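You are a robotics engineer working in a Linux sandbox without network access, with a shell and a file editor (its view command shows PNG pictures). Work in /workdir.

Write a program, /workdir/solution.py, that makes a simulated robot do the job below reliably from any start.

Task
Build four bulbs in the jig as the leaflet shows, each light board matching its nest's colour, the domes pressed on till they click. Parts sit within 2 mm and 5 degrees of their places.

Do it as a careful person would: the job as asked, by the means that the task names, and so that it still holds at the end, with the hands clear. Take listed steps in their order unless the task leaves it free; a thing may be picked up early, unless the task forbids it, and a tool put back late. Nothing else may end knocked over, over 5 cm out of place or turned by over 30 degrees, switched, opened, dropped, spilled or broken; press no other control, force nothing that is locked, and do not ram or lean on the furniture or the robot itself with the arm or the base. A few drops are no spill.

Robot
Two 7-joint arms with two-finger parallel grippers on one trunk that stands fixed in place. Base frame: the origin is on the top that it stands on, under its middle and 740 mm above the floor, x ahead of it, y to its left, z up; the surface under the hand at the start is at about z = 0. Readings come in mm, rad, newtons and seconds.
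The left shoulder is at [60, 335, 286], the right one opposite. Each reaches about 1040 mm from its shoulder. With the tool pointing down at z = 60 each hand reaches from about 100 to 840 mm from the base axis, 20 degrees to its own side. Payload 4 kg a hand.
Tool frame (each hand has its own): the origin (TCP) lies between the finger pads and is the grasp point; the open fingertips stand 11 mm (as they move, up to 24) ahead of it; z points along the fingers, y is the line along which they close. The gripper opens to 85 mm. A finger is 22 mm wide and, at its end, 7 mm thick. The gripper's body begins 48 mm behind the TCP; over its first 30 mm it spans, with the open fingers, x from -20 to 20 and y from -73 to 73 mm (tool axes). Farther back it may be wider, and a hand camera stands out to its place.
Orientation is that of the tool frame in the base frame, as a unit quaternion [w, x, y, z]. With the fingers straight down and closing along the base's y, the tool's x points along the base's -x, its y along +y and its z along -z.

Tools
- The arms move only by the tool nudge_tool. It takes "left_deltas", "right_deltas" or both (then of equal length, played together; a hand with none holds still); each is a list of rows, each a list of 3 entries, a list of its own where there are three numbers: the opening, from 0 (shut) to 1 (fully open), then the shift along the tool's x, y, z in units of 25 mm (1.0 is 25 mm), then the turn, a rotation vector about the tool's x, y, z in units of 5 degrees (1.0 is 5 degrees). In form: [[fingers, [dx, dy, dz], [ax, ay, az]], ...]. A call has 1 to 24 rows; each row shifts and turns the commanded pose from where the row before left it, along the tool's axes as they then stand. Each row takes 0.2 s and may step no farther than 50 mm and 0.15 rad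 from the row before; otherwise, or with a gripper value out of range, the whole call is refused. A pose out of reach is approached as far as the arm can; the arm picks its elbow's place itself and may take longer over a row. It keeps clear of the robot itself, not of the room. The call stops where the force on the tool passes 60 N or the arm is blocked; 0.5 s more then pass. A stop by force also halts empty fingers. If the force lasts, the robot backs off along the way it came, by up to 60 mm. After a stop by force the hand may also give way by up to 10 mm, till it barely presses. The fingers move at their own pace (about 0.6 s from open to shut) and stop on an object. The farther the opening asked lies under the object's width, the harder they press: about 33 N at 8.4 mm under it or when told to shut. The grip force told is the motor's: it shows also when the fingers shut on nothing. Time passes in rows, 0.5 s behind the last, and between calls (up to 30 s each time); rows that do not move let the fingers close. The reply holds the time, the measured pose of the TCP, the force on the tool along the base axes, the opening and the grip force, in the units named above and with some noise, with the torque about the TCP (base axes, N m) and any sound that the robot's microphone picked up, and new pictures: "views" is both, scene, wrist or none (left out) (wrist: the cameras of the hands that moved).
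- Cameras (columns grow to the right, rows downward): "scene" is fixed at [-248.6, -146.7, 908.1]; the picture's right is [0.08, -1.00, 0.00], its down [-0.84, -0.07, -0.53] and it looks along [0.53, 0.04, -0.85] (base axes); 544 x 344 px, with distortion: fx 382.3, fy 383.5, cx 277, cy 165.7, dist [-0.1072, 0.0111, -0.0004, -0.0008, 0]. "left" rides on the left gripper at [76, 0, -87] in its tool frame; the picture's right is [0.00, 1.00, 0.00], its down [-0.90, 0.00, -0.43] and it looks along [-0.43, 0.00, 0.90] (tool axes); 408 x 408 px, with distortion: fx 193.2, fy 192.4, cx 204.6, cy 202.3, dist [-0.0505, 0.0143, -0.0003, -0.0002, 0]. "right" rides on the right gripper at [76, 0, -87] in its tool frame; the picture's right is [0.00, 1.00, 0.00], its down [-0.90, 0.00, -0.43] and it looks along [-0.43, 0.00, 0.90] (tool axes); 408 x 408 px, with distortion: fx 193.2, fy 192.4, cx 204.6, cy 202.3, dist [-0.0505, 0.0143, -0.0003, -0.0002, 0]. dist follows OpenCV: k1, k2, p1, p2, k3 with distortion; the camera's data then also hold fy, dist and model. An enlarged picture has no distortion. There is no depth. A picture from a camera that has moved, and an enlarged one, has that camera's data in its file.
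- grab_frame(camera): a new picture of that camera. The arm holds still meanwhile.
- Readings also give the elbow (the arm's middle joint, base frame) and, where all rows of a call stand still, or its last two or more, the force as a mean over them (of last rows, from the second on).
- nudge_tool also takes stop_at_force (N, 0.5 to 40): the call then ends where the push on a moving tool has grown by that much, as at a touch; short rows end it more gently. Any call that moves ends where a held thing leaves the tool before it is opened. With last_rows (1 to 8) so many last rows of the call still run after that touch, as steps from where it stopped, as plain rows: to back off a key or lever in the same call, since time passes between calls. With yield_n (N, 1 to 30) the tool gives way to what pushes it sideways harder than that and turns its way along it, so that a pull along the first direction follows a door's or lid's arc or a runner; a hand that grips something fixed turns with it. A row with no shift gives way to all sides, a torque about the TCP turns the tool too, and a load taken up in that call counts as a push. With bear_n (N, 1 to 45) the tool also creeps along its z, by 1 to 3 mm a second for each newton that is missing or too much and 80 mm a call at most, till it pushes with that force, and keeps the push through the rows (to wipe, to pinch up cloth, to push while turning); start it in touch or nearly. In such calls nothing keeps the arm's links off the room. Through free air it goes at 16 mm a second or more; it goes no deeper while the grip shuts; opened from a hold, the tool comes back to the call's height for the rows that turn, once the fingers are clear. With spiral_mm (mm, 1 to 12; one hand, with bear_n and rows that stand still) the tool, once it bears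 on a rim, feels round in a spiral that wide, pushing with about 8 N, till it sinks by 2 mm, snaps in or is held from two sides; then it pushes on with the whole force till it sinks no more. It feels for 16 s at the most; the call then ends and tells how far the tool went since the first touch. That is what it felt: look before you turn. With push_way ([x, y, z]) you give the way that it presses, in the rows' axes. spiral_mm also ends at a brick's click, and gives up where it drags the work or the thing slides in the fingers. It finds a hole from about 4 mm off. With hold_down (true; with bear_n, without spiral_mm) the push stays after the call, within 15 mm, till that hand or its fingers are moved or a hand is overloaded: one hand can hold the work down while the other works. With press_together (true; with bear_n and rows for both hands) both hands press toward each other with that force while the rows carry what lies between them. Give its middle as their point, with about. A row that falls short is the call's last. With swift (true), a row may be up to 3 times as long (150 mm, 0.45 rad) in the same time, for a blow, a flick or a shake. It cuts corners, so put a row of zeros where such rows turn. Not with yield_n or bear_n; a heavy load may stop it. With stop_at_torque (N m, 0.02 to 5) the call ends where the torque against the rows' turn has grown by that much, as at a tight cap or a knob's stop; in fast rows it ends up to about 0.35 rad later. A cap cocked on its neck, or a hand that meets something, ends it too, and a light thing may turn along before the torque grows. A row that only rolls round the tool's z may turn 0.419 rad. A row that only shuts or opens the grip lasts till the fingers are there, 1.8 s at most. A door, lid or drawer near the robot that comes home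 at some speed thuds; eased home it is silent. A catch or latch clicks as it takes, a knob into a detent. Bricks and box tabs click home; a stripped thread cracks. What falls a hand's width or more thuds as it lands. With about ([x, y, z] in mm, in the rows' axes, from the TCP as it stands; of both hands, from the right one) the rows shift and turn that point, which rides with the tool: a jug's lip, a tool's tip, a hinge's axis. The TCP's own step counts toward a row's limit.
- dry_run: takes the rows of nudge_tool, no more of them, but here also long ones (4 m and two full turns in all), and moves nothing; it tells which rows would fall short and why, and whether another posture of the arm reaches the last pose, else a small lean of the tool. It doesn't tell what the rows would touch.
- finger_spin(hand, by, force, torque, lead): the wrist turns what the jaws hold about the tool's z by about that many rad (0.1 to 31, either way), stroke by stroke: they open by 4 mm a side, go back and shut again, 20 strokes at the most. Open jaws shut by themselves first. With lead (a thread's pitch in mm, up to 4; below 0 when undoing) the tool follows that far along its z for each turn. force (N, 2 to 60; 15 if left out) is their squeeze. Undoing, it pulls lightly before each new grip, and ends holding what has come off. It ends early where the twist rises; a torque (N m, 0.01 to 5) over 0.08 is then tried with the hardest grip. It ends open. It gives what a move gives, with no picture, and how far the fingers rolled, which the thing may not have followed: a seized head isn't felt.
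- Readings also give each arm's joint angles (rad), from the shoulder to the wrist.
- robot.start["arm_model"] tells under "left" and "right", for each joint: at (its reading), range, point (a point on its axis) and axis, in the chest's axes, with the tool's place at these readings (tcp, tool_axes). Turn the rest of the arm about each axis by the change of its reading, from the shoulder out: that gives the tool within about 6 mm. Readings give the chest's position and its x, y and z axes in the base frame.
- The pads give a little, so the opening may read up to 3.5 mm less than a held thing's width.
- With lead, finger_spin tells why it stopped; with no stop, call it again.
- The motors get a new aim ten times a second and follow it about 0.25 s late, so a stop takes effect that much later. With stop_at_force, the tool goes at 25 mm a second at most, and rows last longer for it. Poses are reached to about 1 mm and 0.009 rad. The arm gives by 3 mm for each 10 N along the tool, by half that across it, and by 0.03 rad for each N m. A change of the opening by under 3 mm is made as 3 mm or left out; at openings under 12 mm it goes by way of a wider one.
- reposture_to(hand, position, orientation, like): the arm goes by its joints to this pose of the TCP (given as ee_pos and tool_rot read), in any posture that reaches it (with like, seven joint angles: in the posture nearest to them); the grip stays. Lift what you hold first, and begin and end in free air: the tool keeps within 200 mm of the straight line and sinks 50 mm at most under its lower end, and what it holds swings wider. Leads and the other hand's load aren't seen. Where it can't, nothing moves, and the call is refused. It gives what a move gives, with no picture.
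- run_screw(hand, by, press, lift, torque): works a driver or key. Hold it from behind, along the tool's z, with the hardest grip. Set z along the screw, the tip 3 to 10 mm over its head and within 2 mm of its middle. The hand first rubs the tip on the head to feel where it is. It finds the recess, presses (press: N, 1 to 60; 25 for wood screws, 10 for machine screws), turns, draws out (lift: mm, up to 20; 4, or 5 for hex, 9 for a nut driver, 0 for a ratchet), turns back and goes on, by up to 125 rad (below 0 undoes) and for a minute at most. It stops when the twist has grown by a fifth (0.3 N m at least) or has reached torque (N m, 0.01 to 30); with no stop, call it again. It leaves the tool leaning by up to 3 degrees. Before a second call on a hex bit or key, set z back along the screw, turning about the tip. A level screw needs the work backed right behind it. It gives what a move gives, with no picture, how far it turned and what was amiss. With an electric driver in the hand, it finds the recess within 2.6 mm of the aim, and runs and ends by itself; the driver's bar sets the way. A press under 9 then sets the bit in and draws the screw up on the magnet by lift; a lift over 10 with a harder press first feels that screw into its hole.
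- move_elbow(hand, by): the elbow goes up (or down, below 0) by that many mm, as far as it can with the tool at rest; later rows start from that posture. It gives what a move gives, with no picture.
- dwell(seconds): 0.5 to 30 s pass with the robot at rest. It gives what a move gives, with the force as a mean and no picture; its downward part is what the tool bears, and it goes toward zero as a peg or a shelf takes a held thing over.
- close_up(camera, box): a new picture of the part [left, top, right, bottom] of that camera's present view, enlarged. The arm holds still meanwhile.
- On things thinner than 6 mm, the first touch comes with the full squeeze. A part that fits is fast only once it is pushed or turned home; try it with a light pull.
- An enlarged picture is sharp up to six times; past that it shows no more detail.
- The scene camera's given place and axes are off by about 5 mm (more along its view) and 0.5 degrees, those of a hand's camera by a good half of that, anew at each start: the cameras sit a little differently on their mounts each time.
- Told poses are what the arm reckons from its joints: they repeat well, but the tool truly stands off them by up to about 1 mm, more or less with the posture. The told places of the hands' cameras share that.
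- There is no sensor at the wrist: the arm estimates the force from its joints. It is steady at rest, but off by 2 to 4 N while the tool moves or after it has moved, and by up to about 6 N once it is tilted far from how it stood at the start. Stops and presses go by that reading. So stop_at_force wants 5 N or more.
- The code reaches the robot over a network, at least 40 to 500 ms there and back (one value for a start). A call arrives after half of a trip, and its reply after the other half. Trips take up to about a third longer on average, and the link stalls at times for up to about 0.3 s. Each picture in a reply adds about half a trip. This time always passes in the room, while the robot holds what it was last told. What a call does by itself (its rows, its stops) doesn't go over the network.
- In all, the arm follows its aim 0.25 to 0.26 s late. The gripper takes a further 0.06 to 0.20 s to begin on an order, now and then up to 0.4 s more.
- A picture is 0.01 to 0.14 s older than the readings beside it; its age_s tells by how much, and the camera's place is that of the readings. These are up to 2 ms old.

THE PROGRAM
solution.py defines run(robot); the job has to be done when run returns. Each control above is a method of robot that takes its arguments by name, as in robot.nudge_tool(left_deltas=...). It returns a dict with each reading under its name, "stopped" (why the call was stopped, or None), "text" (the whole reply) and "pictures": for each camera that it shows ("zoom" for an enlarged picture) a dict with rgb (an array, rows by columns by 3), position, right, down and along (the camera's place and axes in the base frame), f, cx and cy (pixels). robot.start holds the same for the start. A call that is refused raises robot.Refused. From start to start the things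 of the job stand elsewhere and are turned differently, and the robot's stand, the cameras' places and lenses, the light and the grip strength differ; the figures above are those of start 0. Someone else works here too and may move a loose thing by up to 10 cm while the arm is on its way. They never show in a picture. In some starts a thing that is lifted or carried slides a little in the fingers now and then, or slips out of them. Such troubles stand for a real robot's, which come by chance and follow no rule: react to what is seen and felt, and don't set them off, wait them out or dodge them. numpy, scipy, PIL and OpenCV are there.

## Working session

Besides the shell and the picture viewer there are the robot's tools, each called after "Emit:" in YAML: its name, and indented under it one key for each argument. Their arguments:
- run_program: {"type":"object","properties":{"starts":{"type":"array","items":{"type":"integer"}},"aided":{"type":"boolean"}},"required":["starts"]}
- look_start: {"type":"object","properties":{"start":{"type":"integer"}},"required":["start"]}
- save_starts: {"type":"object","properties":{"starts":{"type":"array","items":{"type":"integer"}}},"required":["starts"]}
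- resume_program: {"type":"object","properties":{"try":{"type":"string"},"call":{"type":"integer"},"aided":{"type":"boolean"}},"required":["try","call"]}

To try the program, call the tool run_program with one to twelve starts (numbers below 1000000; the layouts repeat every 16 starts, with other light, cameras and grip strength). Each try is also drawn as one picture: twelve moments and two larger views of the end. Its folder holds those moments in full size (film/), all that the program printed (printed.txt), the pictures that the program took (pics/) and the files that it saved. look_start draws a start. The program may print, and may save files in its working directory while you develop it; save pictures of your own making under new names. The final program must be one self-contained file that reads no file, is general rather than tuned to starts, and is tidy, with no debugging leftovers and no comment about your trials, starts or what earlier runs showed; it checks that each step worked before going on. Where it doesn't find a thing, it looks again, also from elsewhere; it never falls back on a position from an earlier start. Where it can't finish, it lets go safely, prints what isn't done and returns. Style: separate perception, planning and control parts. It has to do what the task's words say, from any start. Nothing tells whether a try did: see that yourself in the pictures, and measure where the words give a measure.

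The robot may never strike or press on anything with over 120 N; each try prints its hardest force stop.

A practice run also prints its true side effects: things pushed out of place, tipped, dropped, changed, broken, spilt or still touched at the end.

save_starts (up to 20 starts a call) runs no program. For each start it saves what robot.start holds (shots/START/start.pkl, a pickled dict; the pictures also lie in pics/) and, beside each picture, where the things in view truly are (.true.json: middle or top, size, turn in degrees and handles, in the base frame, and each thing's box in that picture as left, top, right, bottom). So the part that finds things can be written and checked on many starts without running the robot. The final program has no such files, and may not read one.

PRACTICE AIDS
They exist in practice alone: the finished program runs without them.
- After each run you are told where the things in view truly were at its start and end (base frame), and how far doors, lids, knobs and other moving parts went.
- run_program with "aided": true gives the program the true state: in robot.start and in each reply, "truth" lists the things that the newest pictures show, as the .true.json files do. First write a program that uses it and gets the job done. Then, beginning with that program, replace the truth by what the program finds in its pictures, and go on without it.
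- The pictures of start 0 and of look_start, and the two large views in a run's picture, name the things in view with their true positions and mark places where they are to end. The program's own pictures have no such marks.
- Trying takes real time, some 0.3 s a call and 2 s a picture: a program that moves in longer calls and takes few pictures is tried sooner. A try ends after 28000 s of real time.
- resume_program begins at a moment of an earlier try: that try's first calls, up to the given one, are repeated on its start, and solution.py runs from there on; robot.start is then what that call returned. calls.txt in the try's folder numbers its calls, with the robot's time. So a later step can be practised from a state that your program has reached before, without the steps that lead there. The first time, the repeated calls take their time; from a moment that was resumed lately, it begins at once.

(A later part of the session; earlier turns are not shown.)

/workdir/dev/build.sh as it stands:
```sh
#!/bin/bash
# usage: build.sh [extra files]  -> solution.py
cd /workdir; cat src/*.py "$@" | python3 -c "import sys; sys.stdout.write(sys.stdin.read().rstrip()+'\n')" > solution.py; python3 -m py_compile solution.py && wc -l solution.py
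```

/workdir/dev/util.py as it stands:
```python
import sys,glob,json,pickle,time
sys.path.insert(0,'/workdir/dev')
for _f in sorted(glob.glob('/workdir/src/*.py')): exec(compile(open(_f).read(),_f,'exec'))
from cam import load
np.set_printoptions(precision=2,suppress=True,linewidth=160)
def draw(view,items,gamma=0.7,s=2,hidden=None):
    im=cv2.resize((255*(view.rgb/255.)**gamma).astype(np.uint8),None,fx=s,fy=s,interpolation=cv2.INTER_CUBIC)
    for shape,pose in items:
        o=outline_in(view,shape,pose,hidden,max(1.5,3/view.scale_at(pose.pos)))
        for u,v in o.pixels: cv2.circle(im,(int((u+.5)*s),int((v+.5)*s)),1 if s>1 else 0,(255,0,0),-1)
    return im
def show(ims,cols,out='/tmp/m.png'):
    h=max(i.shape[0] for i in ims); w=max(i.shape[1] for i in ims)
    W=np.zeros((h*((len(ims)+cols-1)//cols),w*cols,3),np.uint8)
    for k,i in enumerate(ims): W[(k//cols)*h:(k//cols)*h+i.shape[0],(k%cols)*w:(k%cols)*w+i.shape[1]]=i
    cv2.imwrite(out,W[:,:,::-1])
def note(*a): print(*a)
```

```bash
cd /workdir; cat src/h_arm.py; cat dev/fake.py; cat dev/x_drop.py
```

```text
# ======================================================================================
# Control: one arm, its gripper and its camera
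# ======================================================================================

class Arm:
    """Moves one arm, and keeps the pose that it was told to take (aim) beside the measured one."""
    ROW_SHIFT, ROW_TURN, ROWS = 30.0, 0.1, 24
    TOUCH, SQUEEZE = 8.0, 8.0

    def __init__(self, robot, side, readings):
        self.robot, self.side, self.readings = robot, side, readings
        self.kinematics = Kinematics(robot.start["arm_model"][side], np.array(readings["chest position"], float))
        self.aim = self.pose
        self.opening = FULL_OPENING
        self.lens = robot.start["pictures"][side]
        self.mount = self.pose.inverse() @ camera_frame(self.lens)
        self.correction, self.tint, self.load = None, None, None
        self.rest = self.tucked()

    def reading(self, name):
        return np.array(self.readings[f"{self.side}_{name}"], float)

    @property
    def pose(self):
        return Pose(self.reading("ee_pos"), Rotation.from_quat(np.roll(self.reading("tool_rot"), -1)).as_matrix())

    @property
    def joints(self):
        return self.reading("joint angles")

    @property
    def width(self):
        return float(self.reading("width"))

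    @property
    def held(self):
        """The load where it is now, in the base frame."""
        return self.load and self.load.carried_by(self.pose)

    def tucked(self):
        """A posture with the upper arm upright and the hand drawn in, toward where it is now."""
        reach = self.pose.pos - self.kinematics.points[0]
        bearing = self.kinematics.sense * np.arctan2(reach[1], reach[0])
        return np.append(bearing, TUCKED[1:])

    def call(self, control, **arguments):
        try:
            reply = getattr(self.robot, control)(**arguments)
        except self.robot.Refused as refusal:
            raise Setback(f"{control} was refused: {refusal}") from refusal
        self.readings.update(reply)
        return reply

    def rows_to(self, targets, step):
        rows, pose = [], self.aim
        for target in targets:
            shift = target.pos - pose.pos
            twist = Rotation.from_matrix(pose.rot.T @ target.rot).as_rotvec()
            count = max(1, int(np.ceil(max(np.linalg.norm(shift) / step, np.linalg.norm(twist) / self.ROW_TURN))))
            for i in range(count):
                along = shift @ pose.rot @ turn(twist * i / count) / count
                rows.append([self.opening / FULL_OPENING, (along / 25).tolist(),
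                             (np.degrees(twist) / count / 5).tolist()])
            pose = target
        return rows

    def glide(self, *targets, step=ROW_SHIFT, **options):
        """Moves the tool in straight lines; returns the last reply."""
        rows = self.rows_to(targets, step)
        for first in range(0, len(rows), self.ROWS):
            reply = self.call("nudge_tool", **{f"{self.side}_deltas": rows[first:first + self.ROWS]}, **options)
            if reply["stopped"]:
                self.aim = self.pose
                break
        else:
            self.aim = targets[-1]
        self.check_load()
        return reply

    def feel_to(self, *targets, step=5.0):
        """Glides until the tool touches something; returns whether it did."""
        return bool(self.glide(*targets, step=step, stop_at_force=self.TOUCH)["stopped"])

    def aim_for(self, pose):
        """The aim that brings the measured pose to this one, with the arm's present lag."""
        now = self.pose
        return Pose(pose.pos + self.aim.pos - now.pos, pose.rot @ now.rot.T @ self.aim.rot)

    def swing(self, joints, pose=None, splits=2):
        """Goes by the joints to a posture; pose is the exact tool pose there.

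        If that is refused it goes in shorter stretches, and those at last by tool moves.
        """
        pose = pose or self.kinematics.pose(joints)
        try:
            reply = self.call("reposture_to", hand=self.side, position=pose.pos.tolist(), like=joints.tolist(),
                              orientation=np.roll(Rotation.from_matrix(pose.rot).as_quat(), 1).tolist())
        except Setback:
            note("  refused", self.joints, joints)
            if splits:
                self.swing((self.joints + joints) / 2, None, splits - 1)
                return self.swing(joints, pose, splits - 1)
            reply = self.glide(*[self.kinematics.pose(via) for via in pieces(self.joints, joints, 0.08, 7)[:-1]], pose)
        arrived = not reply["stopped"] and not differ(self.pose, pose, 6, 0.06)
        self.aim = pose if arrived else self.pose
        self.check_load()
        if not arrived or np.abs(self.joints - joints).max() > 0.5:
            raise Setback(f"the {self.side} arm didn't arrive: {reply['stopped']}")

    def set_opening(self, opening):
        if abs(opening - self.opening) > 0.5:
            self.opening = float(np.clip(opening, 0, FULL_OPENING))
            self.glide(self.aim)

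    def grasp(self, part):
        """Shuts the fingers on a part that stands between them."""
        self.set_opening(hold_for(part).width - self.SQUEEZE)
        self.load = as_load(part, self.pose)
        self.load.pose.pos[1] -= self.load.pose.apply(self.load.hold.pinch * UP)[1]
        self.check_load()

    def release(self):
        """Opens the fingers; returns the part where it was let go."""
        part, width, self.load = self.held, self.load.hold.width, None
        self.set_opening(width + RELEASE_GAP)
        return part

    def check_load(self):
        """The fingers' opening tells whether the load is still between them."""
        if self.load and not -4.5 < self.width - self.load.hold.width < 2.5:
            part, self.load = self.held, None
            raise Dropped(part, f"the {part.kind} isn't in the {self.side} hand; the opening is {self.width:.1f} mm")

    def picture(self, box):
        reply = self.call("close_up", camera=self.side, box=[int(round(v)) for v in box])
        view = View(reply["pictures"]["zoom"], self.correction)
        view.cover = hand_cover(view, self.pose, self.width)
        return view if self.tint is None else sort_colours(view, self.tint)

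    def look_at(self, point, half):
        """An enlarged picture of what lies within half mm of point."""
        local = (self.pose @ self.mount).local(point)
        size = self.lens["rgb"].shape[0]
        pixel = self.lens["f"] * local[:2] / local[2] + [self.lens["cx"], self.lens["cy"]]
        half = np.clip(self.lens["f"] * half / local[2], size / 12, size / 2)
        pixel = np.clip(pixel, half, size - half)
        return self.picture([*(pixel - half), *(pixel + half)])


"""Kinematic stand-in for the robot, with perception replaced by the truth: tests planning and the job's logic."""
exec(open('/workdir/dev/util.py').read())
import copy,os
B=pickle.load(open('/tmp/bench.pkl','rb')); PP={k:o for k,o,t in pickle.load(open('/tmp/parts.pkl','rb'))}; TOP=pickle.load(open('/tmp/top.pkl','rb'))
KEY={k%16:k for k in B}; DEV={}; LOG=[]
def note(*a): LOG.append(' '.join(str(x) for x in a))
ALLT={"housing":(0,74,180),"driver":(0,90),"sink":(0,90,180),"board":(0,133,180),"dome":(0,180)}
class Fake:
    class Refused(Exception): pass
    def __init__(s,n,p_move=0.,p_slip=0.,odd=None):
        s.rng=np.random.default_rng(n); k=KEY[n%16]; s.p_move,s.p_slip=p_move,p_slip
        real=os.path.exists(f'/workdir/shots/{n}/start.pkl'); st=pickle.load(open(f'/workdir/shots/{n if real else n%16}/start.pkl','rb')); s.kin={}; s.q={}; s.aim={}; s.w={'left':85.,'right':85.}; s.held={'left':None,'right':None}
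        s.mount={}
        for a in('left','right'):
            kin=s.kin[a]=Kinematics(st['arm_model'][a],np.array(st['chest position'])); q=np.array([st[a+'_joint angles']]); p=kin.pose(q[0])
            s.mount[a]=p.inverse()@camera_frame(st['pictures'][a])
            sh=s.rng.uniform(-1,1,3)*[70,60,0]; sh[2]=s.rng.uniform(255,355)-p.pos[2]
            if (p.pos+sh)@[.707,.707,0]>430: sh[:2]=0
            if real: sh*=0
            q,ok=kin.follow(q,p.pos[None],p.pos[None]+sh,p.rot[None]); s.q[a]=q[0]; s.aim[a]=kin.pose(q[0])
            st['pictures'][a]=dict(st['pictures'][a],**s.cam(a))
        b=s.b=Bench([s.kin[a].points[0][:2] for a in('right','left')],**{m:Pose(*v) for m,v in B[k].items()}); b.top=TOP[k]
        parts=[Part(kind,Pose(pos,rot),col,sc) for _,kind,col,pos,rot,sc in PP[k]]
        b.parts=[p for kind in HOLDS for p in [q for q in parts if q.kind==kind and not (q.kind=='driver' and q.lying) and not(k==30 and q.kind=='housing' and q.lying and q.middle[0]<50 and q.middle[1]<-180)][:4]]
        s.nests=nest_row(*b.jig.pos[:2],np.arctan2(b.jig.rot[1,0],b.jig.rot[0,0])); b.nests=[Nest(p,c) for p,c in zip(s.nests,['orange']*2+['blue']*2)]
        s.clock=0; s.worst=(99,''); s.events=[]; s.start={**st,**s.read()}
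    def cam(s,a):
        c=s.kin[a].pose(s.q[a])@s.mount[a]; return dict(position=c.pos,right=c.rot[:,0],down=c.rot[:,1],along=c.rot[:,2])
    def read(s):
        r={'stopped':None,'clock':getattr(s,'clock',0)}
        for a in s.q:
            p=s.kin[a].pose(s.q[a]); r.update({a+'_ee_pos':p.pos,a+'_tool_rot':np.roll(Rotation.from_matrix(p.rot).as_quat(),1),a+'_joint angles':s.q[a].copy(),a+'_width':s.w[a],a+'_force':np.zeros(3),a+'_grip_force':0.})
        return r
    def check(s,a,qs,what):
        o='left' if a=='right' else 'right'
        room=Room(s.b,s.kin[a],s.kin[o].spheres(s.q[o]),s.w[a],floor=0.,load=s.held[a])
        pos,rot=s.kin[a].forward(qs)[:2]
        g={'links':room.for_links(qs).min()*50,'hand':room.gap(place_spheres(HAND_SPHERES,pos,rot),0.).min()}
        if what=='swing': g['fingers']=room.gap(place_spheres(room.fingers,pos,rot),0.).min()
        m=min(g,key=g.get)
        if g[m]<s.worst[0]: s.worst=(round(float(g[m])),f'{a} {m} {what} t{s.clock:.0f}')
    def scatter(s,part,near,lo,hi,tilt):
        for _ in range(500):
            xy=near*[1,1,0]+s.rng.uniform(lo,hi)*heading(s.rng.uniform(0,7)); p=Part(part.kind,resting_pose(part.kind,np.radians(tilt),s.rng.uniform(0,7)).shifted(xy),part.colour,.6)
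            pts=part_spheres(p)[:,:3]
            if min([s.b.to_tall(pts).min(),s.b.to_jig(pts).min(),s.b.to_tray(pts).min()]+[o.distance(pts).min() for o in s.b.parts+s.b.built])>3 and xy@[.707,.707,0]>-230 and xy@[.707,-.707,0]<820: return p
    def nudge_tool(s,left_deltas=None,right_deltas=None,**o):
        a='left' if left_deltas else 'right'; qs=[]; heard=None
        for f,d,r in left_deltas or right_deltas:
            assert np.linalg.norm(d)<=2 and np.linalg.norm(r)*np.radians(5)<=.15
            s.aim[a]=t=s.aim[a]@Pose(np.array(d)*25,turn(np.radians(r)*5)); q=s.q[a][None]
            for _ in range(3): q,m=s.kin[a].step(q,t.pos[None],t.rot[None])
            s.q[a]=q[0]; qs.append(q[0]); s.clock+=.2; w=f*85; tool=s.kin[a].pose(q[0])
            if s.held[a] and w>s.held[a].hold.width:
                p=s.held[a].carried_by(tool); s.held[a]=None
                n=[n for n in s.b.nests if flat_distance(n.pose.pos,p.middle)<5]
                if n:
                    assert len(n[0].holds)==STEPS.index(p.kind) and p.tilt<.05 and p.colour in(None,n[0].colour); p.pose=n[0].pose.shifted(SEATS[p.kind].base*UP); n[0].holds[p.kind]=p
                else:
                    T=SET_DOWN_TILTS[p.kind]; t0=min(T,key=lambda t:abs(t-np.degrees(p.tilt))); s.b.parts.append(settled(p,np.radians(T[t0]))); s.events.append(f'{p.kind}>{t0}')
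            if not s.held[a] and w<s.w[a]:
                for p in list(s.b.parts):
                    h=hold_for(p)
                    if np.linalg.norm(tool.local(p.pose.apply(h.pinch*UP))-[0,0,15])<14 and w<h.width:
                        s.b.parts.remove(p)
                        if s.rng.random()<s.p_move and p.upright: s.b.parts.append(s.scatter(p,p.middle,60,100,0)); s.events.append(f'mv {p.kind}{s.b.parts[-1].middle[:2].round()}')
                        else: s.held[a]=as_load(p,tool)
            s.w[a]=s.held[a].hold.width if s.held[a] else w
            if not s.held[a] and o.get('stop_at_force'):
                for n in s.b.nests:
                    k=list(n.holds)[-1:]; top=n.pose.pos+(SEATS[k[0]].top+(k[0]=='dome')*2+fingertip_reach(w))*UP if k else None
                    if k and abs(w-SEATS[k[0]].spread)<1 and flat_distance(tool.pos,top)<3 and tool.pos[2]<top[2]:
                        for _ in range(3): q,m=s.kin[a].step(q,top[None],t.rot[None])
                        s.q[a]=q[0]; s.aim[a]=s.kin[a].pose(q[0]); return {**s.read(),'stopped':'touch'}
            if w<1 and any('dome' in n.holds and np.linalg.norm(tool.pos-n.pose.pos-124*UP)<1 for n in s.b.nests): heard='snap'
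        s.check(a,np.array(qs),'glide'); s.clock+=.7
        return {**s.read(),'heard':heard}
    def reposture_to(s,hand,position,orientation,like):
        a=hand; like=np.array(like); s.check(a,np.linspace(s.q[a],like,25),'swing'); s.clock+=np.abs(like-s.q[a])[:6].max()/.3+1
        mid=s.kin[a].pose((s.q[a]+like)/2).pos
        s.aim[a]=t=Pose(np.array(position),Rotation.from_quat(np.roll(orientation,-1)).as_matrix()); q=like[None]
        for _ in range(3): q,m=s.kin[a].step(q,t.pos[None],t.rot[None])
        s.q[a]=q[0]
        if s.held[a] and s.rng.random()<s.p_slip:
            p=s.held[a]; s.held[a]=None; s.w[a]-=8; t=s.rng.choice(ALLT[p.kind]); s.b.parts.append(s.scatter(p,mid,0,150,t)); s.events.append(f'slip {p.kind}{t}{s.b.parts[-1].middle[:2].round()}')
        return s.read()
    def close_up(s,camera,box):
        L=s.start['pictures'][camera]; z=408/(box[2]-box[0]); s.clock+=.5
        return {**s.read(),'pictures':{'zoom':dict(rgb=np.zeros((408,408,3),np.uint8),f=L['f']*z,cx=(L['cx']-box[0])*z,cy=(L['cy']-box[1])*z,**s.cam(camera))}}
def _vinit(self,picture,correction=None):
    self.picture=picture; self.rgb=picture['rgb']; self.focal=picture['f']; self.centre=np.array([picture['cx'],picture['cy']]); self.told=self.camera=camera_frame(picture); self.cover=None
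View.__init__=_vinit
def table_tint(v): return 0.
def sort_colours(v,t): return v
def find_bench(views,b):
    t=DEV['rb'].b; b.leaflet,b.wall,b.jig,b.tray,b.top=t.leaflet,t.wall,t.jig,t.tray,t.top
def calibrate(views,nests): return Pose(np.zeros(3),np.eye(3)),DEV['rb'].nests,0.1
def label_colour(v,j,k): return DEV['rb'].b.nests[k].colour
def visible(v,p):
    return v.camera.local(p.middle)[2]>50 and v.inside(v.project(p.middle),10) and (DEV['rb'].b.to_tall(np.linspace(v.camera.pos,p.middle,40))>0).all() and not v.cover(part_spheres(p)[:,:3]).mean()>.5
def overview(v,b): return v
def parts_in(v,r,b): return [copy.copy(p) for p in DEV['rb'].b.parts if visible(v,p)]
def shows_gone(v,p): return visible(v,p) and not any(flat_distance(p.middle,o.middle)<15 for o in DEV['rb'].b.parts)
def fit_held(v,p,t,*a): return p.pose
def fit_seat(v,n,h): return n.pose
def shows_seated(v,p): return True
exec(open('/workdir/dev/fake_more.py').read())
def one(args):
    n,pm,ps=args; LOG.clear(); rb=DEV['rb']=Fake(n,pm,ps); t=time.time()
    import io,contextlib,traceback
    with contextlib.redirect_stdout(io.StringIO()):
        try: run(rb)
        except Exception: LOG.append('SETBACK CRASH '+traceback.format_exc()[-700:])
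    open(f'/tmp/fake_{n}.log','w').write('\n'.join(LOG))
    done=[len(x.holds) for x in rb.b.nests]
    import collections
    bad=dict(collections.Counter(l[:700 if 'CRASH' in l else 60] for l in LOG if l.startswith(('SETBACK','NO CARRY')) and "isn't in the" not in l and 'no way to grasp' not in l))
    return f"{n} {'OK' if done==[5]*4 else done} {rb.clock:.0f}s cpu {time.time()-t:.0f} worst {rb.worst} {' '.join(rb.events)[:300]} {bad or ''}"
if __name__=='__main__':
    import multiprocessing as mp
    pm,ps=float(sys.argv[1]),float(sys.argv[2]); ns=eval(sys.argv[3])
    with mp.Pool(2) as Q:
        for r in Q.imap(one,[(n,pm,ps) for n in ns]): print(r,flush=True)


def run(robot):
    job = Job(robot)
    DEV["job"] = job
    right, left = job.arms
    job.scout.prepare()
    rng = np.random.default_rng(int(abs(right.lens["cx"]) * 1e4) % 100000 + int(abs(right.correction.pos[0]) * 1e4))
    b, pl = job.bench, job.planner
    name = lambda t: t["name"].split()[-1]
    for kind, mode in [("sink", "flip"), ("board", "flip"), ("dome", "flip"), ("driver", "slip"), ("sink", "slip"), ("board", "slip"),
                       ("dome", "slip"), ("board", "flip"), ("sink", "flip"), ("housing", "slip"), ("dome", "flip")]:
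        try:
            opts = [c for p in b.parts if p.kind == kind and p.upright and p.score > 0.35 for c in pl.carries(p, b.nests[1:2]) if c.arm is right]
            if not opts:
                continue
            carry = min(opts, key=lambda c: c.cost)
            job.handler.take(carry)
            arm = carry.arm
            spot = pl.free_spots([])[0]
            room = pl.room(arm, 60, floor=40, load=arm.load)
            pitch = 0 if mode == "slip" else np.radians(rng.uniform(88, 112) if kind != "sink" else rng.uniform(80, 115))
            z = 120 if mode == "slip" else 130 + 300 * max(0, -np.cos(pitch))
            tools = [Pose(spot + z * UP, tool_axes(y, -pitch if 0 else pitch * sg)) for y in YAWS for sg in (1, -1)]
            job.mover.go(arm, nearest(arm, pl.stations(arm, room, tools)), 40)
            tilt0, width = np.degrees(arm.held.tilt), arm.load.hold.width
            arm.load = None
            if mode == "slip":
                d = heading(rng.uniform(0, 7)) * 30
                arm.glide(arm.aim.shifted(-3 * d))
                rows = arm.rows_to([arm.aim.shifted(5 * d)], 30.01)
                for r in rows[1:]:
                    r[0] = (width + 3) / 85
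                arm.opening = width + 3
                arm.call("nudge_tool", right_deltas=rows)
                arm.aim = arm.aim.shifted(5 * d)
            else:
                arm.set_opening(width + 10)
            arm.call("dwell", seconds=3)
            old = [p.middle for p in b.parts]
            job.scout.view_of(spot, 330, [right])
            new = [t for t in arm.readings["truth"] if name(t) == kind and all(flat_distance(np.array(t["centre"]), m) > 15 for m in old)]
            note("DROP", kind, mode, f"{tilt0:.0f}", spot, [(t["centre"], t["tilt"]) for t in new])
            print(kind, mode, f"{tilt0:.0f}", [(round(flat_distance(np.array(t["centre"]), spot)), t["centre"][2], t["tilt"]) for t in new])
            for t in new[:1]:
                c = np.array(t["centre"])
                b.parts.append(Part(kind, resting_pose(kind, np.radians(t["tilt"]), 0).shifted(c * [1, 1, 0]), carry.part.colour, 0.1))
                for dist in (190, 190):
                    job.scout.view_of(c, dist, [right], 75)
        except Setback as e:
            print(kind, "setback", e)
            job.free_hands()
```

```bash
cd /workdir; dev/build.sh dev/z_dev.py; export OMP_NUM_THREADS=1; time python3 dev/fake.py 0 0 "range(2)"
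```

```text
2236 solution.py
0 OK 694s cpu 48 worst (18, 'right hand swing t133') housing>74 
1 OK 706s cpu 50 worst (9, 'right fingers swing t376')  
real	0m50.802s
user	1m37.615s
sys	0m0.314s
```

Emit:
run_program:
  starts: [112,113,114,115,116,117,118,119]

```text
start 112: the program ran to its end; ended at 990 s after 462 calls; force stops 0; side effects: none; picture: runs/021_start112/film.png
truly, at the start (base frame, mm): bulb housing middle [363.0, 26.0, 19.0], turned -38.0 degrees; lamp driver middle [145.0, -168.0, 20.0], turned -166.0 degrees; heat sink middle [207.0, -242.0, 7.0], turned 104.0 degrees; orange light board middle [543.0, -331.0, 7.0], turned 112.0 degrees; bulb housing middle [243.0, -34.0, 31.0], turned 42.0 degrees; lamp driver middle [84.0, -119.0, 20.0], turned 6.0 degrees; heat sink middle [275.0, -285.0, 7.0], turned -92.0 degrees; orange light board middle [591.0, -409.0, 7.0], turned -157.0 degrees; bulb housing middle [73.0, 154.0, 31.0], turned 31.0 degrees; lamp driver middle [209.0, -81.0, 20.0], turned 100.0 degrees; heat sink middle [386.0, -325.0, 7.0], turned -152.0 degrees; blue light board middle [304.0, -454.0, 7.0], turned -91.0 degrees; bulb housing middle [312.0, 179.0, 31.0], turned -57.0 degrees; lamp driver middle [333.0, 116.0, 20.0], turned 39.0 degrees; heat sink middle [552.0, -470.0, 7.0], turned -141.0 degrees; blue light board middle [442.0, -400.0, 7.0], turned -29.0 degrees
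truly, at the end (base frame, mm): bulb housing middle [493.0, -228.0, 41.0], turned 7.0 degrees; heat sink middle [381.0, -115.0, 73.0], turned 119.0 degrees; orange light board middle [380.0, -115.0, 84.0], turned 128.0 degrees; bulb housing middle [324.0, -58.0, 41.0], turned 27.0 degrees; heat sink middle [437.0, -171.0, 73.0], turned -63.0 degrees; orange light board middle [325.0, -58.0, 84.0], turned -142.0 degrees; bulb housing middle [380.0, -115.0, 41.0], turned 17.0 degrees; lamp driver middle [437.0, -171.0, 44.0], turned 79.0 degrees; heat sink middle [325.0, -59.0, 73.0], turned -153.0 degrees; bulb housing middle [437.0, -171.0, 41.0], turned -73.0 degrees; lamp driver middle [493.0, -228.0, 44.0], turned -3.0 degrees; bulb dome middle [324.0, -58.0, 88.0], turned 156.0 degrees; bulb dome middle [493.0, -228.0, 88.0], turned 142.0 degrees; bulb dome middle [437.0, -171.0, 88.0], turned -135.0 degrees; bulb dome middle [380.0, -115.0, 88.0], turned -58.0 degrees
608 SETBACK the sink isn't in the right hand; the opening is 31.7 mm [real 580]
782 SETBACK the dome doesn't go into its seat [real 701]
990 end [5, 5, 5, 5] [real 873 cpu 122 MB 324]
Four bulbs are built.

start 113: the program ran to its end; ended at 877 s after 444 calls; force stops 0; side effects: none; picture: runs/021_start113/film.png
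truly, at the start (base frame, mm): bulb housing middle [138.0, -246.0, 31.0], turned -35.0 degrees; lamp driver middle [93.0, -203.0, 20.0], turned 90.0 degrees; heat sink middle [323.0, 182.0, 7.0], turned -110.0 degrees; orange light board middle [584.0, -226.0, 7.0], turned -175.0 degrees; bulb housing middle [427.0, -69.0, 19.0], turned -80.0 degrees; lamp driver middle [272.0, -179.0, 20.0], turned 123.0 degrees; heat sink middle [111.0, -26.0, 7.0], turned -63.0 degrees; orange light board middle [795.0, -320.0, 7.0], turned 109.0 degrees; bulb housing middle [158.0, 178.0, 18.0], turned -164.0 degrees; lamp driver middle [188.0, -109.0, 20.0], turned 53.0 degrees; heat sink middle [348.0, -198.0, 7.0], turned -29.0 degrees; blue light board middle [247.0, -344.0, 7.0], turned 178.0 degrees; bulb housing middle [376.0, 67.0, 31.0], turned -22.0 degrees; lamp driver middle [279.0, -252.0, 20.0], turned -165.0 degrees; heat sink middle [365.0, -367.0, 7.0], turned 22.0 degrees; blue light board middle [545.0, -174.0, 7.0], turned -135.0 degrees
truly, at the end (base frame, mm): bulb housing middle [324.0, -58.0, 41.0], turned -43.0 degrees; heat sink middle [437.0, -171.0, 73.0], turned -107.0 degrees; orange light board middle [381.0, -116.0, 84.0], turned -175.0 degrees; bulb housing middle [437.0, -171.0, 41.0], turned -15.0 degrees; lamp driver middle [380.0, -114.0, 44.0], turned 157.0 degrees; heat sink middle [324.0, -58.0, 73.0], turned -63.0 degrees; orange light board middle [324.0, -58.0, 84.0], turned -146.0 degrees; bulb housing middle [493.0, -228.0, 41.0], turned 101.0 degrees; heat sink middle [381.0, -115.0, 73.0], turned 13.0 degrees; bulb housing middle [380.0, -115.0, 41.0], turned -22.0 degrees; blue light board middle [494.0, -227.0, 84.0],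 turned -135.0 degrees; bulb dome middle [437.0, -171.0, 88.0], turned 99.0 degrees; bulb dome middle [380.0, -115.0, 88.0], turned 48.0 degrees; bulb dome middle [324.0, -58.0, 88.0], turned -20.0 degrees; bulb dome middle [493.0, -228.0, 88.0], turned 66.0 degrees
524 SETBACK the sink isn't in the right hand; the opening is 32.4 mm [real 541]
877 end [5, 5, 5, 5] [real 795 cpu 116 MB 306]
Four bulbs are built.

start 114: the program ran to its end; ended at 773 s after 414 calls; force stops 0; side effects: none; picture: runs/021_start114/film.png
truly, at the start (base frame, mm): bulb housing middle [380.0, 261.0, 31.0], turned -56.0 degrees; lamp driver middle [246.0, -30.0, 20.0], turned 63.0 degrees; heat sink middle [201.0, -315.0, 7.0], turned -42.0 degrees; orange light board middle [676.0, -371.0, 7.0], turned -169.0 degrees; bulb housing middle [436.0, -88.0, 31.0], turned -114.0 degrees; lamp driver middle [73.0, -51.0, 20.0], turned 162.0 degrees; heat sink middle [245.0, -170.0, 7.0], turned -62.0 degrees; orange light board middle [394.0, -347.0, 7.0], turned -96.0 degrees; bulb housing middle [298.0, 6.0, 31.0], turned -23.0 degrees; lamp driver middle [286.0, -134.0, 20.0], turned -12.0 degrees; heat sink middle [128.0, -217.0, 7.0], turned -150.0 degrees; blue light board middle [738.0, -494.0, 7.0], turned 32.0 degrees; bulb housing middle [192.0, 263.0, 31.0], turned -101.0 degrees; lamp driver middle [497.0, -155.0, 20.0], turned 59.0 degrees; heat sink middle [295.0, -290.0, 7.0], turned -107.0 degrees; blue light board middle [651.0, -540.0, 7.0], turned -42.0 degrees
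truly, at the end (base frame, mm): bulb housing middle [437.0, -171.0, 41.0], turned -57.0 degrees; lamp driver middle [380.0, -114.0, 44.0], turned 42.0 degrees; orange light board middle [324.0, -57.0, 84.0], turned -168.0 degrees; bulb housing middle [493.0, -228.0, 41.0], turned -128.0 degrees; heat sink middle [324.0, -58.0, 73.0], turned -46.0 degrees; bulb housing middle [324.0, -58.0, 41.0], turned -38.0 degrees; lamp driver middle [436.0, -171.0, 44.0], turned -23.0 degrees; heat sink middle [380.0, -115.0, 73.0], turned 135.0 degrees; bulb housing middle [380.0, -115.0, 41.0], turned -81.0 degrees; lamp driver middle [494.0, -228.0, 44.0], turned 36.0 degrees; bulb dome middle [324.0, -58.0, 88.0], turned -147.0 degrees; bulb dome middle [493.0, -228.0, 88.0], turned 60.0 degrees; bulb dome middle [437.0, -171.0, 88.0], turned -151.0 degrees; bulb dome middle [380.0, -115.0, 88.0], turned -173.0 degrees
685 SETBACK the dome isn't where it was [real 656]
773 end [5, 5, 5, 5] [real 724 cpu 105 MB 319]
Four bulbs are built.

start 115: the program ran to its end; ended at 713 s after 391 calls; force stops 0; side effects: none; picture: runs/021_start115/film.png
truly, at the start (base frame, mm): bulb housing middle [314.0, 14.0, 31.0], turned 151.0 degrees; lamp driver middle [136.0, -94.0, 20.0], turned 119.0 degrees; heat sink middle [391.0, -331.0, 7.0], turned 141.0 degrees; orange light board middle [449.0, -109.0, 7.0], turned 155.0 degrees; bulb housing middle [105.0, 10.0, 31.0], turned -51.0 degrees; lamp driver middle [305.0, -203.0, 20.0], turned 164.0 degrees; heat sink middle [579.0, -268.0, 7.0], turned -26.0 degrees; orange light board middle [211.0, -277.0, 7.0], turned -73.0 degrees; bulb housing middle [225.0, -164.0, 31.0], turned 163.0 degrees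; lamp driver middle [339.0, -248.0, 20.0], turned 170.0 degrees; heat sink middle [147.0, -231.0, 7.0], turned 165.0 degrees; blue light board middle [553.0, -351.0, 7.0], turned 148.0 degrees; bulb housing middle [32.0, 114.0, 31.0], turned -28.0 degrees; lamp driver middle [317.0, -140.0, 20.0], turned 78.0 degrees; heat sink middle [520.0, -301.0, 7.0], turned 57.0 degrees; blue light board middle [706.0, -452.0, 7.0], turned 53.0 degrees
truly, at the end (base frame, mm): bulb housing middle [380.0, -115.0, 41.0], turned 121.0 degrees; heat sink middle [437.0, -172.0, 73.0], turned 156.0 degrees; orange light board middle [323.0, -58.0, 84.0], turned -175.0 degrees; bulb housing middle [494.0, -228.0, 41.0], turned -51.0 degrees; lamp driver middle [380.0, -115.0, 44.0], turned 158.0 degrees; heat sink middle [381.0, -115.0, 73.0], turned -12.0 degrees; orange light board middle [381.0, -116.0, 84.0], turned -73.0 degrees; bulb housing middle [324.0, -58.0, 41.0], turned 163.0 degrees; lamp driver middle [437.0, -171.0, 44.0], turned -171.0 degrees; heat sink middle [324.0, -58.0, 73.0], turned 107.0 degrees; blue light board middle [495.0, -228.0, 84.0], turned 149.0 degrees; bulb housing middle [437.0, -171.0, 41.0], turned -118.0 degrees; lamp driver middle [324.0, -58.0, 44.0], turned 79.0 degrees; heat sink middle [494.0, -228.0, 73.0], turned 72.0 degrees; blue light board middle [437.0, -171.0, 84.0], turned 98.0 degrees; bulb dome middle [494.0, -228.0, 88.0], turned -135.0 degrees
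713 end [5, 5, 5, 5] [real 680 cpu 96 MB 320]
Four bulbs are built.

start 116: the program ran to its end; ended at 1022 s after 460 calls; force stops 0; side effects: none; picture: runs/021_start116/film.png
truly, at the start (base frame, mm): bulb housing middle [183.0, -193.0, 31.0], turned 147.0 degrees; lamp driver middle [78.0, -117.0, 20.0], turned -140.0 degrees; heat sink middle [270.0, -212.0, 7.0], turned 172.0 degrees; orange light board middle [610.0, -340.0, 7.0], turned 114.0 degrees; bulb housing middle [243.0, -19.0, 21.0], turned 30.0 degrees; lamp driver middle [120.0, 200.0, 20.0], turned -118.0 degrees; heat sink middle [213.0, -115.0, 7.0], turned -57.0 degrees; orange light board middle [548.0, -536.0, 7.0], turned 60.0 degrees; bulb housing middle [363.0, 197.0, 31.0], turned -76.0 degrees; lamp driver middle [159.0, -30.0, 20.0], turned 78.0 degrees; heat sink middle [316.0, -295.0, 7.0], turned 4.0 degrees; blue light board middle [685.0, -370.0, 7.0], turned 30.0 degrees; bulb housing middle [287.0, 274.0, 31.0], turned 158.0 degrees; lamp driver middle [338.0, -194.0, 20.0], turned -22.0 degrees; heat sink middle [525.0, -448.0, 7.0], turned 147.0 degrees; blue light board middle [730.0, -229.0, 7.0], turned -7.0 degrees
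truly, at the end (base frame, mm): bulb housing middle [324.0, -58.0, 41.0], turned 177.0 degrees; heat sink middle [381.0, -115.0, 73.0], turned -173.0 degrees; orange light board middle [381.0, -114.0, 84.0], turned 114.0 degrees; bulb housing middle [381.0, -114.0, 41.0], turned 33.0 degrees; heat sink middle [324.0, -58.0, 73.0], turned -71.0 degrees; bulb housing middle [437.0, -171.0, 41.0], turned -76.0 degrees; lamp driver middle [381.0, -114.0, 44.0], turned 15.0 degrees; heat sink middle [437.0, -171.0, 73.0], turned 18.0 degrees; blue light board middle [492.0, -227.0, 84.0], turned 15.0 degrees; bulb housing middle [494.0, -228.0, 41.0], turned 53.0 degrees; lamp driver middle [494.0, -228.0, 44.0], turned -48.0 degrees; bulb dome middle [381.0, -114.0, 88.0], turned -88.0 degrees; bulb dome middle [437.0, -171.0, 88.0], turned -100.0 degrees; bulb dome middle [324.0, -58.0, 88.0], turned -68.0 degrees; bulb dome middle [494.0, -228.0, 88.0], turned -92.0 degrees
265 SETBACK the housing isn't where it was [real 342]
359 SETBACK the housing isn't where it was [real 411]
1022 end [5, 5, 5, 5] [real 887 cpu 133 MB 323]
Four bulbs are built.

start 117: the program ran to its end; ended at 4056 s after 1568 calls; force stops 0; side effects: none; picture: runs/021_start117/film.png
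truly, at the start (base frame, mm): bulb housing middle [147.0, 89.0, 37.0], turned -43.0 degrees; lamp driver middle [208.0, -125.0, 20.0], turned -53.0 degrees; heat sink middle [317.0, -236.0, 7.0], turned -174.0 degrees; orange light board middle [535.0, -314.0, 7.0], turned -42.0 degrees; bulb housing middle [387.0, -36.0, 31.0], turned -83.0 degrees; lamp driver middle [388.0, -221.0, 20.0], turned -74.0 degrees; heat sink middle [157.0, -64.0, 7.0], turned -6.0 degrees; orange light board middle [581.0, -234.0, 7.0], turned -139.0 degrees; bulb housing middle [278.0, 154.0, 31.0], turned -55.0 degrees; lamp driver middle [116.0, 175.0, 20.0], turned 30.0 degrees; heat sink middle [208.0, -224.0, 7.0], turned -11.0 degrees; blue light board middle [726.0, -217.0, 7.0], turned 148.0 degrees; bulb housing middle [317.0, 51.0, 31.0], turned 135.0 degrees; lamp driver middle [54.0, 54.0, 20.0], turned -146.0 degrees; heat sink middle [493.0, -430.0, 7.0], turned 109.0 degrees; blue light board middle [217.0, -343.0, 7.0], turned 109.0 degrees
truly, at the end (base frame, mm): bulb housing middle [324.0, -58.0, 41.0], turned -57.0 degrees; lamp driver middle [380.0, -340.0, 34.0], turned -98.0 degrees; heat sink middle [437.0, -171.0, 73.0], turned 171.0 degrees; orange light board middle [382.0, -340.0, 74.0], turned -49.0 degrees; bulb housing middle [437.0, -171.0, 41.0], turned -98.0 degrees; lamp driver middle [436.0, -171.0, 44.0], turned -46.0 degrees; heat sink middle [325.0, -58.0, 73.0], turned -20.0 degrees; orange light board middle [324.0, -58.0, 84.0], turned -79.0 degrees; bulb housing middle [494.0, -227.0, 41.0], turned -75.0 degrees; bulb housing middle [380.0, -340.0, 31.0], turned 111.0 degrees; bulb dome middle [437.0, -171.0, 88.0], turned 99.0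 degrees; bulb dome middle [494.0, -227.0, 88.0], turned 81.0 degrees; bulb dome middle [380.0, -339.0, 80.0], turned 24.0 degrees; bulb dome middle [434.0, -342.0, 23.0], turned 45.0 degrees
794 SETBACK the dome sat crooked [real 713]
807 SETBACK the dome isn't where it was [real 732]
1245 SETBACK the dome isn't in its seat [real 1001]
1658 SETBACK the dome isn't where it was [real 1250]
2034 SETBACK the dome needs another grip [real 1462]
2057 SETBACK the fingers met something on the way to the dome [real 1482]
2448 SETBACK the dome needs another grip [real 1707]
2462 SETBACK the dome isn't where it was [real 1718]
2863 SETBACK the fingers met something on the way to the dome [real 1940]
3258 SETBACK the fingers met something on the way to the dome [real 2154]
3624 SETBACK the dome needs another grip [real 2375]
3652 SETBACK the fingers met something on the way to the dome [real 2403]
4049 SETBACK the dome needs another grip [real 2642]
4056 end [4, 4, 5, 5] [real 2645 cpu 523 MB 370]
Not done: bulb 1 lacks its dome; bulb 2 lacks its dome.

start 118: the program ran to its end; ended at 879 s after 399 calls; force stops 0; side effects: none; picture: runs/021_start118/film.png
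truly, at the start (base frame, mm): bulb housing middle [228.0, -158.0, 31.0], turned 143.0 degrees; lamp driver middle [152.0, -15.0, 20.0], turned 37.0 degrees; heat sink middle [482.0, -139.0, 7.0], turned -79.0 degrees; orange light board middle [758.0, -327.0, 7.0], turned 148.0 degrees; bulb housing middle [322.0, 20.0, 18.0], turned 150.0 degrees; lamp driver middle [248.0, -49.0, 20.0], turned -102.0 degrees; heat sink middle [290.0, -228.0, 7.0], turned 50.0 degrees; orange light board middle [535.0, -187.0, 7.0], turned 46.0 degrees; bulb housing middle [80.0, 151.0, 31.0], turned 144.0 degrees; heat sink middle [276.0, -416.0, 7.0], turned -26.0 degrees; blue light board middle [702.0, -248.0, 7.0], turned -138.0 degrees; bulb housing middle [385.0, -222.0, 31.0], turned 19.0 degrees; lamp driver middle [439.0, -267.0, 20.0], turned 34.0 degrees; heat sink middle [448.0, -365.0, 7.0], turned -115.0 degrees; blue light board middle [619.0, -476.0, 7.0], turned -172.0 degrees; bulb dome middle [538.0, -294.0, 22.0], turned 73.0 degrees
truly, at the end (base frame, mm): bulb housing middle [324.0, -58.0, 41.0], turned 159.0 degrees; lamp driver middle [152.0, -15.0, 20.0], turned 37.0 degrees; heat sink middle [482.0, -139.0, 7.0], turned -79.0 degrees; orange light board middle [323.0, -59.0, 84.0], turned 179.0 degrees; bulb housing middle [373.0, -30.0, 19.0], turned 175.0 degrees; heat sink middle [380.0, -115.0, 73.0], turned 59.0 degrees; orange light board middle [381.0, -116.0, 84.0], turned 76.0 degrees; bulb housing middle [380.0, -115.0, 41.0], turned 39.0 degrees; blue light board middle [702.0, -248.0, 7.0], turned -138.0 degrees; bulb housing middle [437.0, -171.0, 41.0], turned 18.0 degrees; lamp driver middle [437.0, -171.0, 44.0], turned 58.0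 degrees; bulb dome middle [437.0, -171.0, 88.0], turned 105.0 degrees; bulb dome middle [380.0, -115.0, 88.0], turned 56.0 degrees; bulb dome middle [564.0, -399.0, 22.0], turned -174.0 degrees; bulb dome middle [324.0, -58.0, 88.0], turned 54.0 degrees
234 SETBACK the housing isn't in the right hand; the opening is 43.5 mm [real 321]
237 SETBACK there is no way to grasp the housing as it seems to lie [real 335]
248 SETBACK there is no way to grasp the housing as it seems to lie [real 353]
287 SETBACK the housing needs another grip [real 384]
287 SETBACK there is no way to grasp the housing as it seems to lie [real 387]
296 SETBACK there is no way to grasp the housing as it seems to lie [real 398]
313 SETBACK there is no way to grasp the housing as it seems to lie [real 413]
346 SETBACK the housing needs another grip [real 447]
346 SETBACK there is no way to grasp the housing as it seems to lie [real 451]
358 SETBACK there is no way to grasp the housing as it seems to lie [real 463]
399 SETBACK the housing needs another grip [real 494]
399 SETBACK there is no way to grasp the housing as it seems to lie [real 497]
407 SETBACK there is no way to grasp the housing as it seems to lie [real 508]
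418 SETBACK there is no way to grasp the housing as it seems to lie [real 522]
454 SETBACK the housing needs another grip [real 550]
878 end [5, 5, 5, 0] [real 845 cpu 194 MB 322]
Not done: bulb 4 lacks its housing, driver, sink, board, dome.

start 119: the program ran to its end; ended at 802 s after 406 calls; force stops 0; side effects: none; picture: runs/021_start119/film.png
truly, at the start (base frame, mm): bulb housing middle [359.0, 204.0, 31.0], turned 101.0 degrees; heat sink middle [136.0, -19.0, 7.0], turned -21.0 degrees; orange light board middle [735.0, -210.0, 7.0], turned -39.0 degrees; bulb housing middle [274.0, 12.0, 31.0], turned 104.0 degrees; lamp driver middle [167.0, -179.0, 20.0], turned -54.0 degrees; heat sink middle [613.0, -310.0, 7.0], turned -86.0 degrees; orange light board middle [531.0, -409.0, 7.0], turned -119.0 degrees; bulb housing middle [357.0, -26.0, 31.0], turned 72.0 degrees; lamp driver middle [209.0, -193.0, 20.0], turned 124.0 degrees; heat sink middle [247.0, -308.0, 7.0], turned 78.0 degrees; blue light board middle [719.0, -422.0, 7.0], turned -169.0 degrees; bulb housing middle [260.0, -127.0, 31.0], turned 17.0 degrees; lamp driver middle [89.0, 179.0, 20.0], turned -169.0 degrees; heat sink middle [560.0, -201.0, 7.0], turned -106.0 degrees; blue light board middle [615.0, -395.0, 7.0], turned 49.0 degrees; bulb dome middle [356.0, -274.0, 22.0], turned -176.0 degrees
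truly, at the end (base frame, mm): bulb housing middle [494.0, -228.0, 41.0], turned 11.0 degrees; heat sink middle [324.0, -58.0, 73.0], turned 23.0 degrees; bulb housing middle [324.0, -58.0, 41.0], turned 90.0 degrees; heat sink middle [494.0, -228.0, 73.0], turned -56.0 degrees; bulb housing middle [381.0, -115.0, 41.0], turned 58.0 degrees; blue light board middle [438.0, -171.0, 84.0], turned -79.0 degrees; bulb housing middle [437.0, -171.0, 41.0], turned -13.0 degrees; heat sink middle [381.0, -115.0, 73.0], turned -60.0 degrees; bulb dome middle [381.0, -115.0, 88.0], turned -161.0 degrees; bulb dome middle [324.0, -58.0, 88.0], turned -7.0 degrees; bulb dome middle [494.0, -228.0, 88.0], turned -3.0 degrees; bulb dome middle [437.0, -171.0, 88.0], turned -94.0 degrees
802 end [5, 5, 5, 5] [real 725 cpu 97 MB 350]
Four bulbs are built.
```

```bash
cd /workdir; ls runs/021_start117 | head; grep -n -A32 "dome \[" runs/021_start117/log.txt | sed -n 1,70p | cut -c1-220
```

```text
calls.txt
film
film.png
log.txt
pics
printed.txt
solution.py
views.pkl
196:641 dome [ 654.2 -486.7   22.3] tilt 0 right 3 cost 0.3 lean 0 slant 0
197-652   pic 59
198-652   seen [-0.   0.9  0. ] score 0.80
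199-660   grasped width 52.7 force 20 lag [-0.2  0.1  0.9]
200-667   pic 60
201-667   held FREE [-0.9  1.1 -0.6] tilt [ 0.  -0.5 -0. ] sup 0.61 level 0.50
202-667   seat [0.  0.2 0. ] sup 0.59 n 148
203-670   down end [ 1.8 -1.2  2.9] F [-0.4 -3.   6.5]
204-684   press dome first 1.7 last 0.1 clicked True push 18
205:685 dome [ 458.3 -108.7   22.3] tilt 0 right 2 cost 0.8 lean 0 slant 0
206-697   pic 61
207-697   seen [-0.3  0.2  0. ] score 0.67
208-706   grasped width 52.7 force 19 lag [ 0.2 -0.1  0.2]
209-713   pic 62
210-713   held FREE [-2.3  0.1  1.6] tilt [-0.   1.5 -0. ] sup 0.64 level 0.50
211-713   seat [0.3 0.2 0. ] sup 0.57 n 133
212-716   down end [0.9 0.6 0.9] F [-0.5 -0.1  3.2]
213-731   press dome first 1.5 last -0.2 clicked True push 20
214:732 dome [ 769.1 -138.    22.3] tilt 0 right 1 cost 1.3 lean 12 slant 0
215-742   pic 63
216-742   seen [-0.2  0.8  0. ] score 0.77
217-748   grasped width 52.0 force 19 lag [-0.  -0.2  0.1]
218-760   pic 64
219-760   held FREE [-3.2  0.3 -1.7] tilt [ 0.  -3.7  0. ] sup 0.61 level 0.47
220-760   seat [-0.5  0.3  0. ] sup 0.56 n 230
221-763   down end [-0.   0.3  0.8] F [-1.9 -1.   4.6]
222-782   press dome first 3.9 last 2.2 clicked False push 35
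223-792   grasped width 52.7 force 19 lag [ 0.   0.3 -0.5]
224-794 SETBACK the dome sat crooked
225-794   aside [ 380.  -340.    25.8] lean 0 rest 0 cost 0.3
226:804 dome [ 380.2 -340.    22.3] tilt 0 right 1 cost 0.1 lean 0 slant 0
227-807   pic 65
228-807 SETBACK the dome isn't where it was
229-811   pic 66
230-811 look round [ 380.2 -340.    22.3] []
231-818   pic 67
232-818 look round [ 440. -330.    0.] []
233-828   pic 68
234-828 look round [ 220. -330.    0.] []
235-833   pic 69
236-833 look round [ 440. -550.    0.] []
237-844   pic 70
238-844 look round [ 440. -110.    0.] []
239-855   pic 71
240-855 look round [ 220. -550.    0.] []
241-866   pic 72
242:866 look round [ 660. -330.    0.] ['dome [ 777.1 -335.    22.3] 0 0.75']
243-876   pic 73
244-876 look round [ 220. -110.    0.] []
245-887   pic 74
246-887 look round [ 660. -550.    0.] []
247-895   pic 75
248-895 look round [   0. -330.    0.] []
249-907   pic 76
250-907 look round [   0. -110.    0.] []
251-916   pic 77
252-916 look round [220. 110.   0.] []
253-922   pic 78
254:922 look round [ 880. -330.    0.] ['dome [ 776.9 -335.    22.3] 0 0.76']
255-972   pic 79
256-972 look round [-220. -110.    0.] []
257-996   pic 80
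258-996 look round [220. 330.   0.] []
259-1011   pic 81
260-1011 look round [ 330. -440.    0.] []
261-1021   pic 82
262-1021 look round [ 330. -220.    0.] []
263-1034   pic 83
264-1034 look round [ 550. -440.    0.] []
265-1042   pic 84
```

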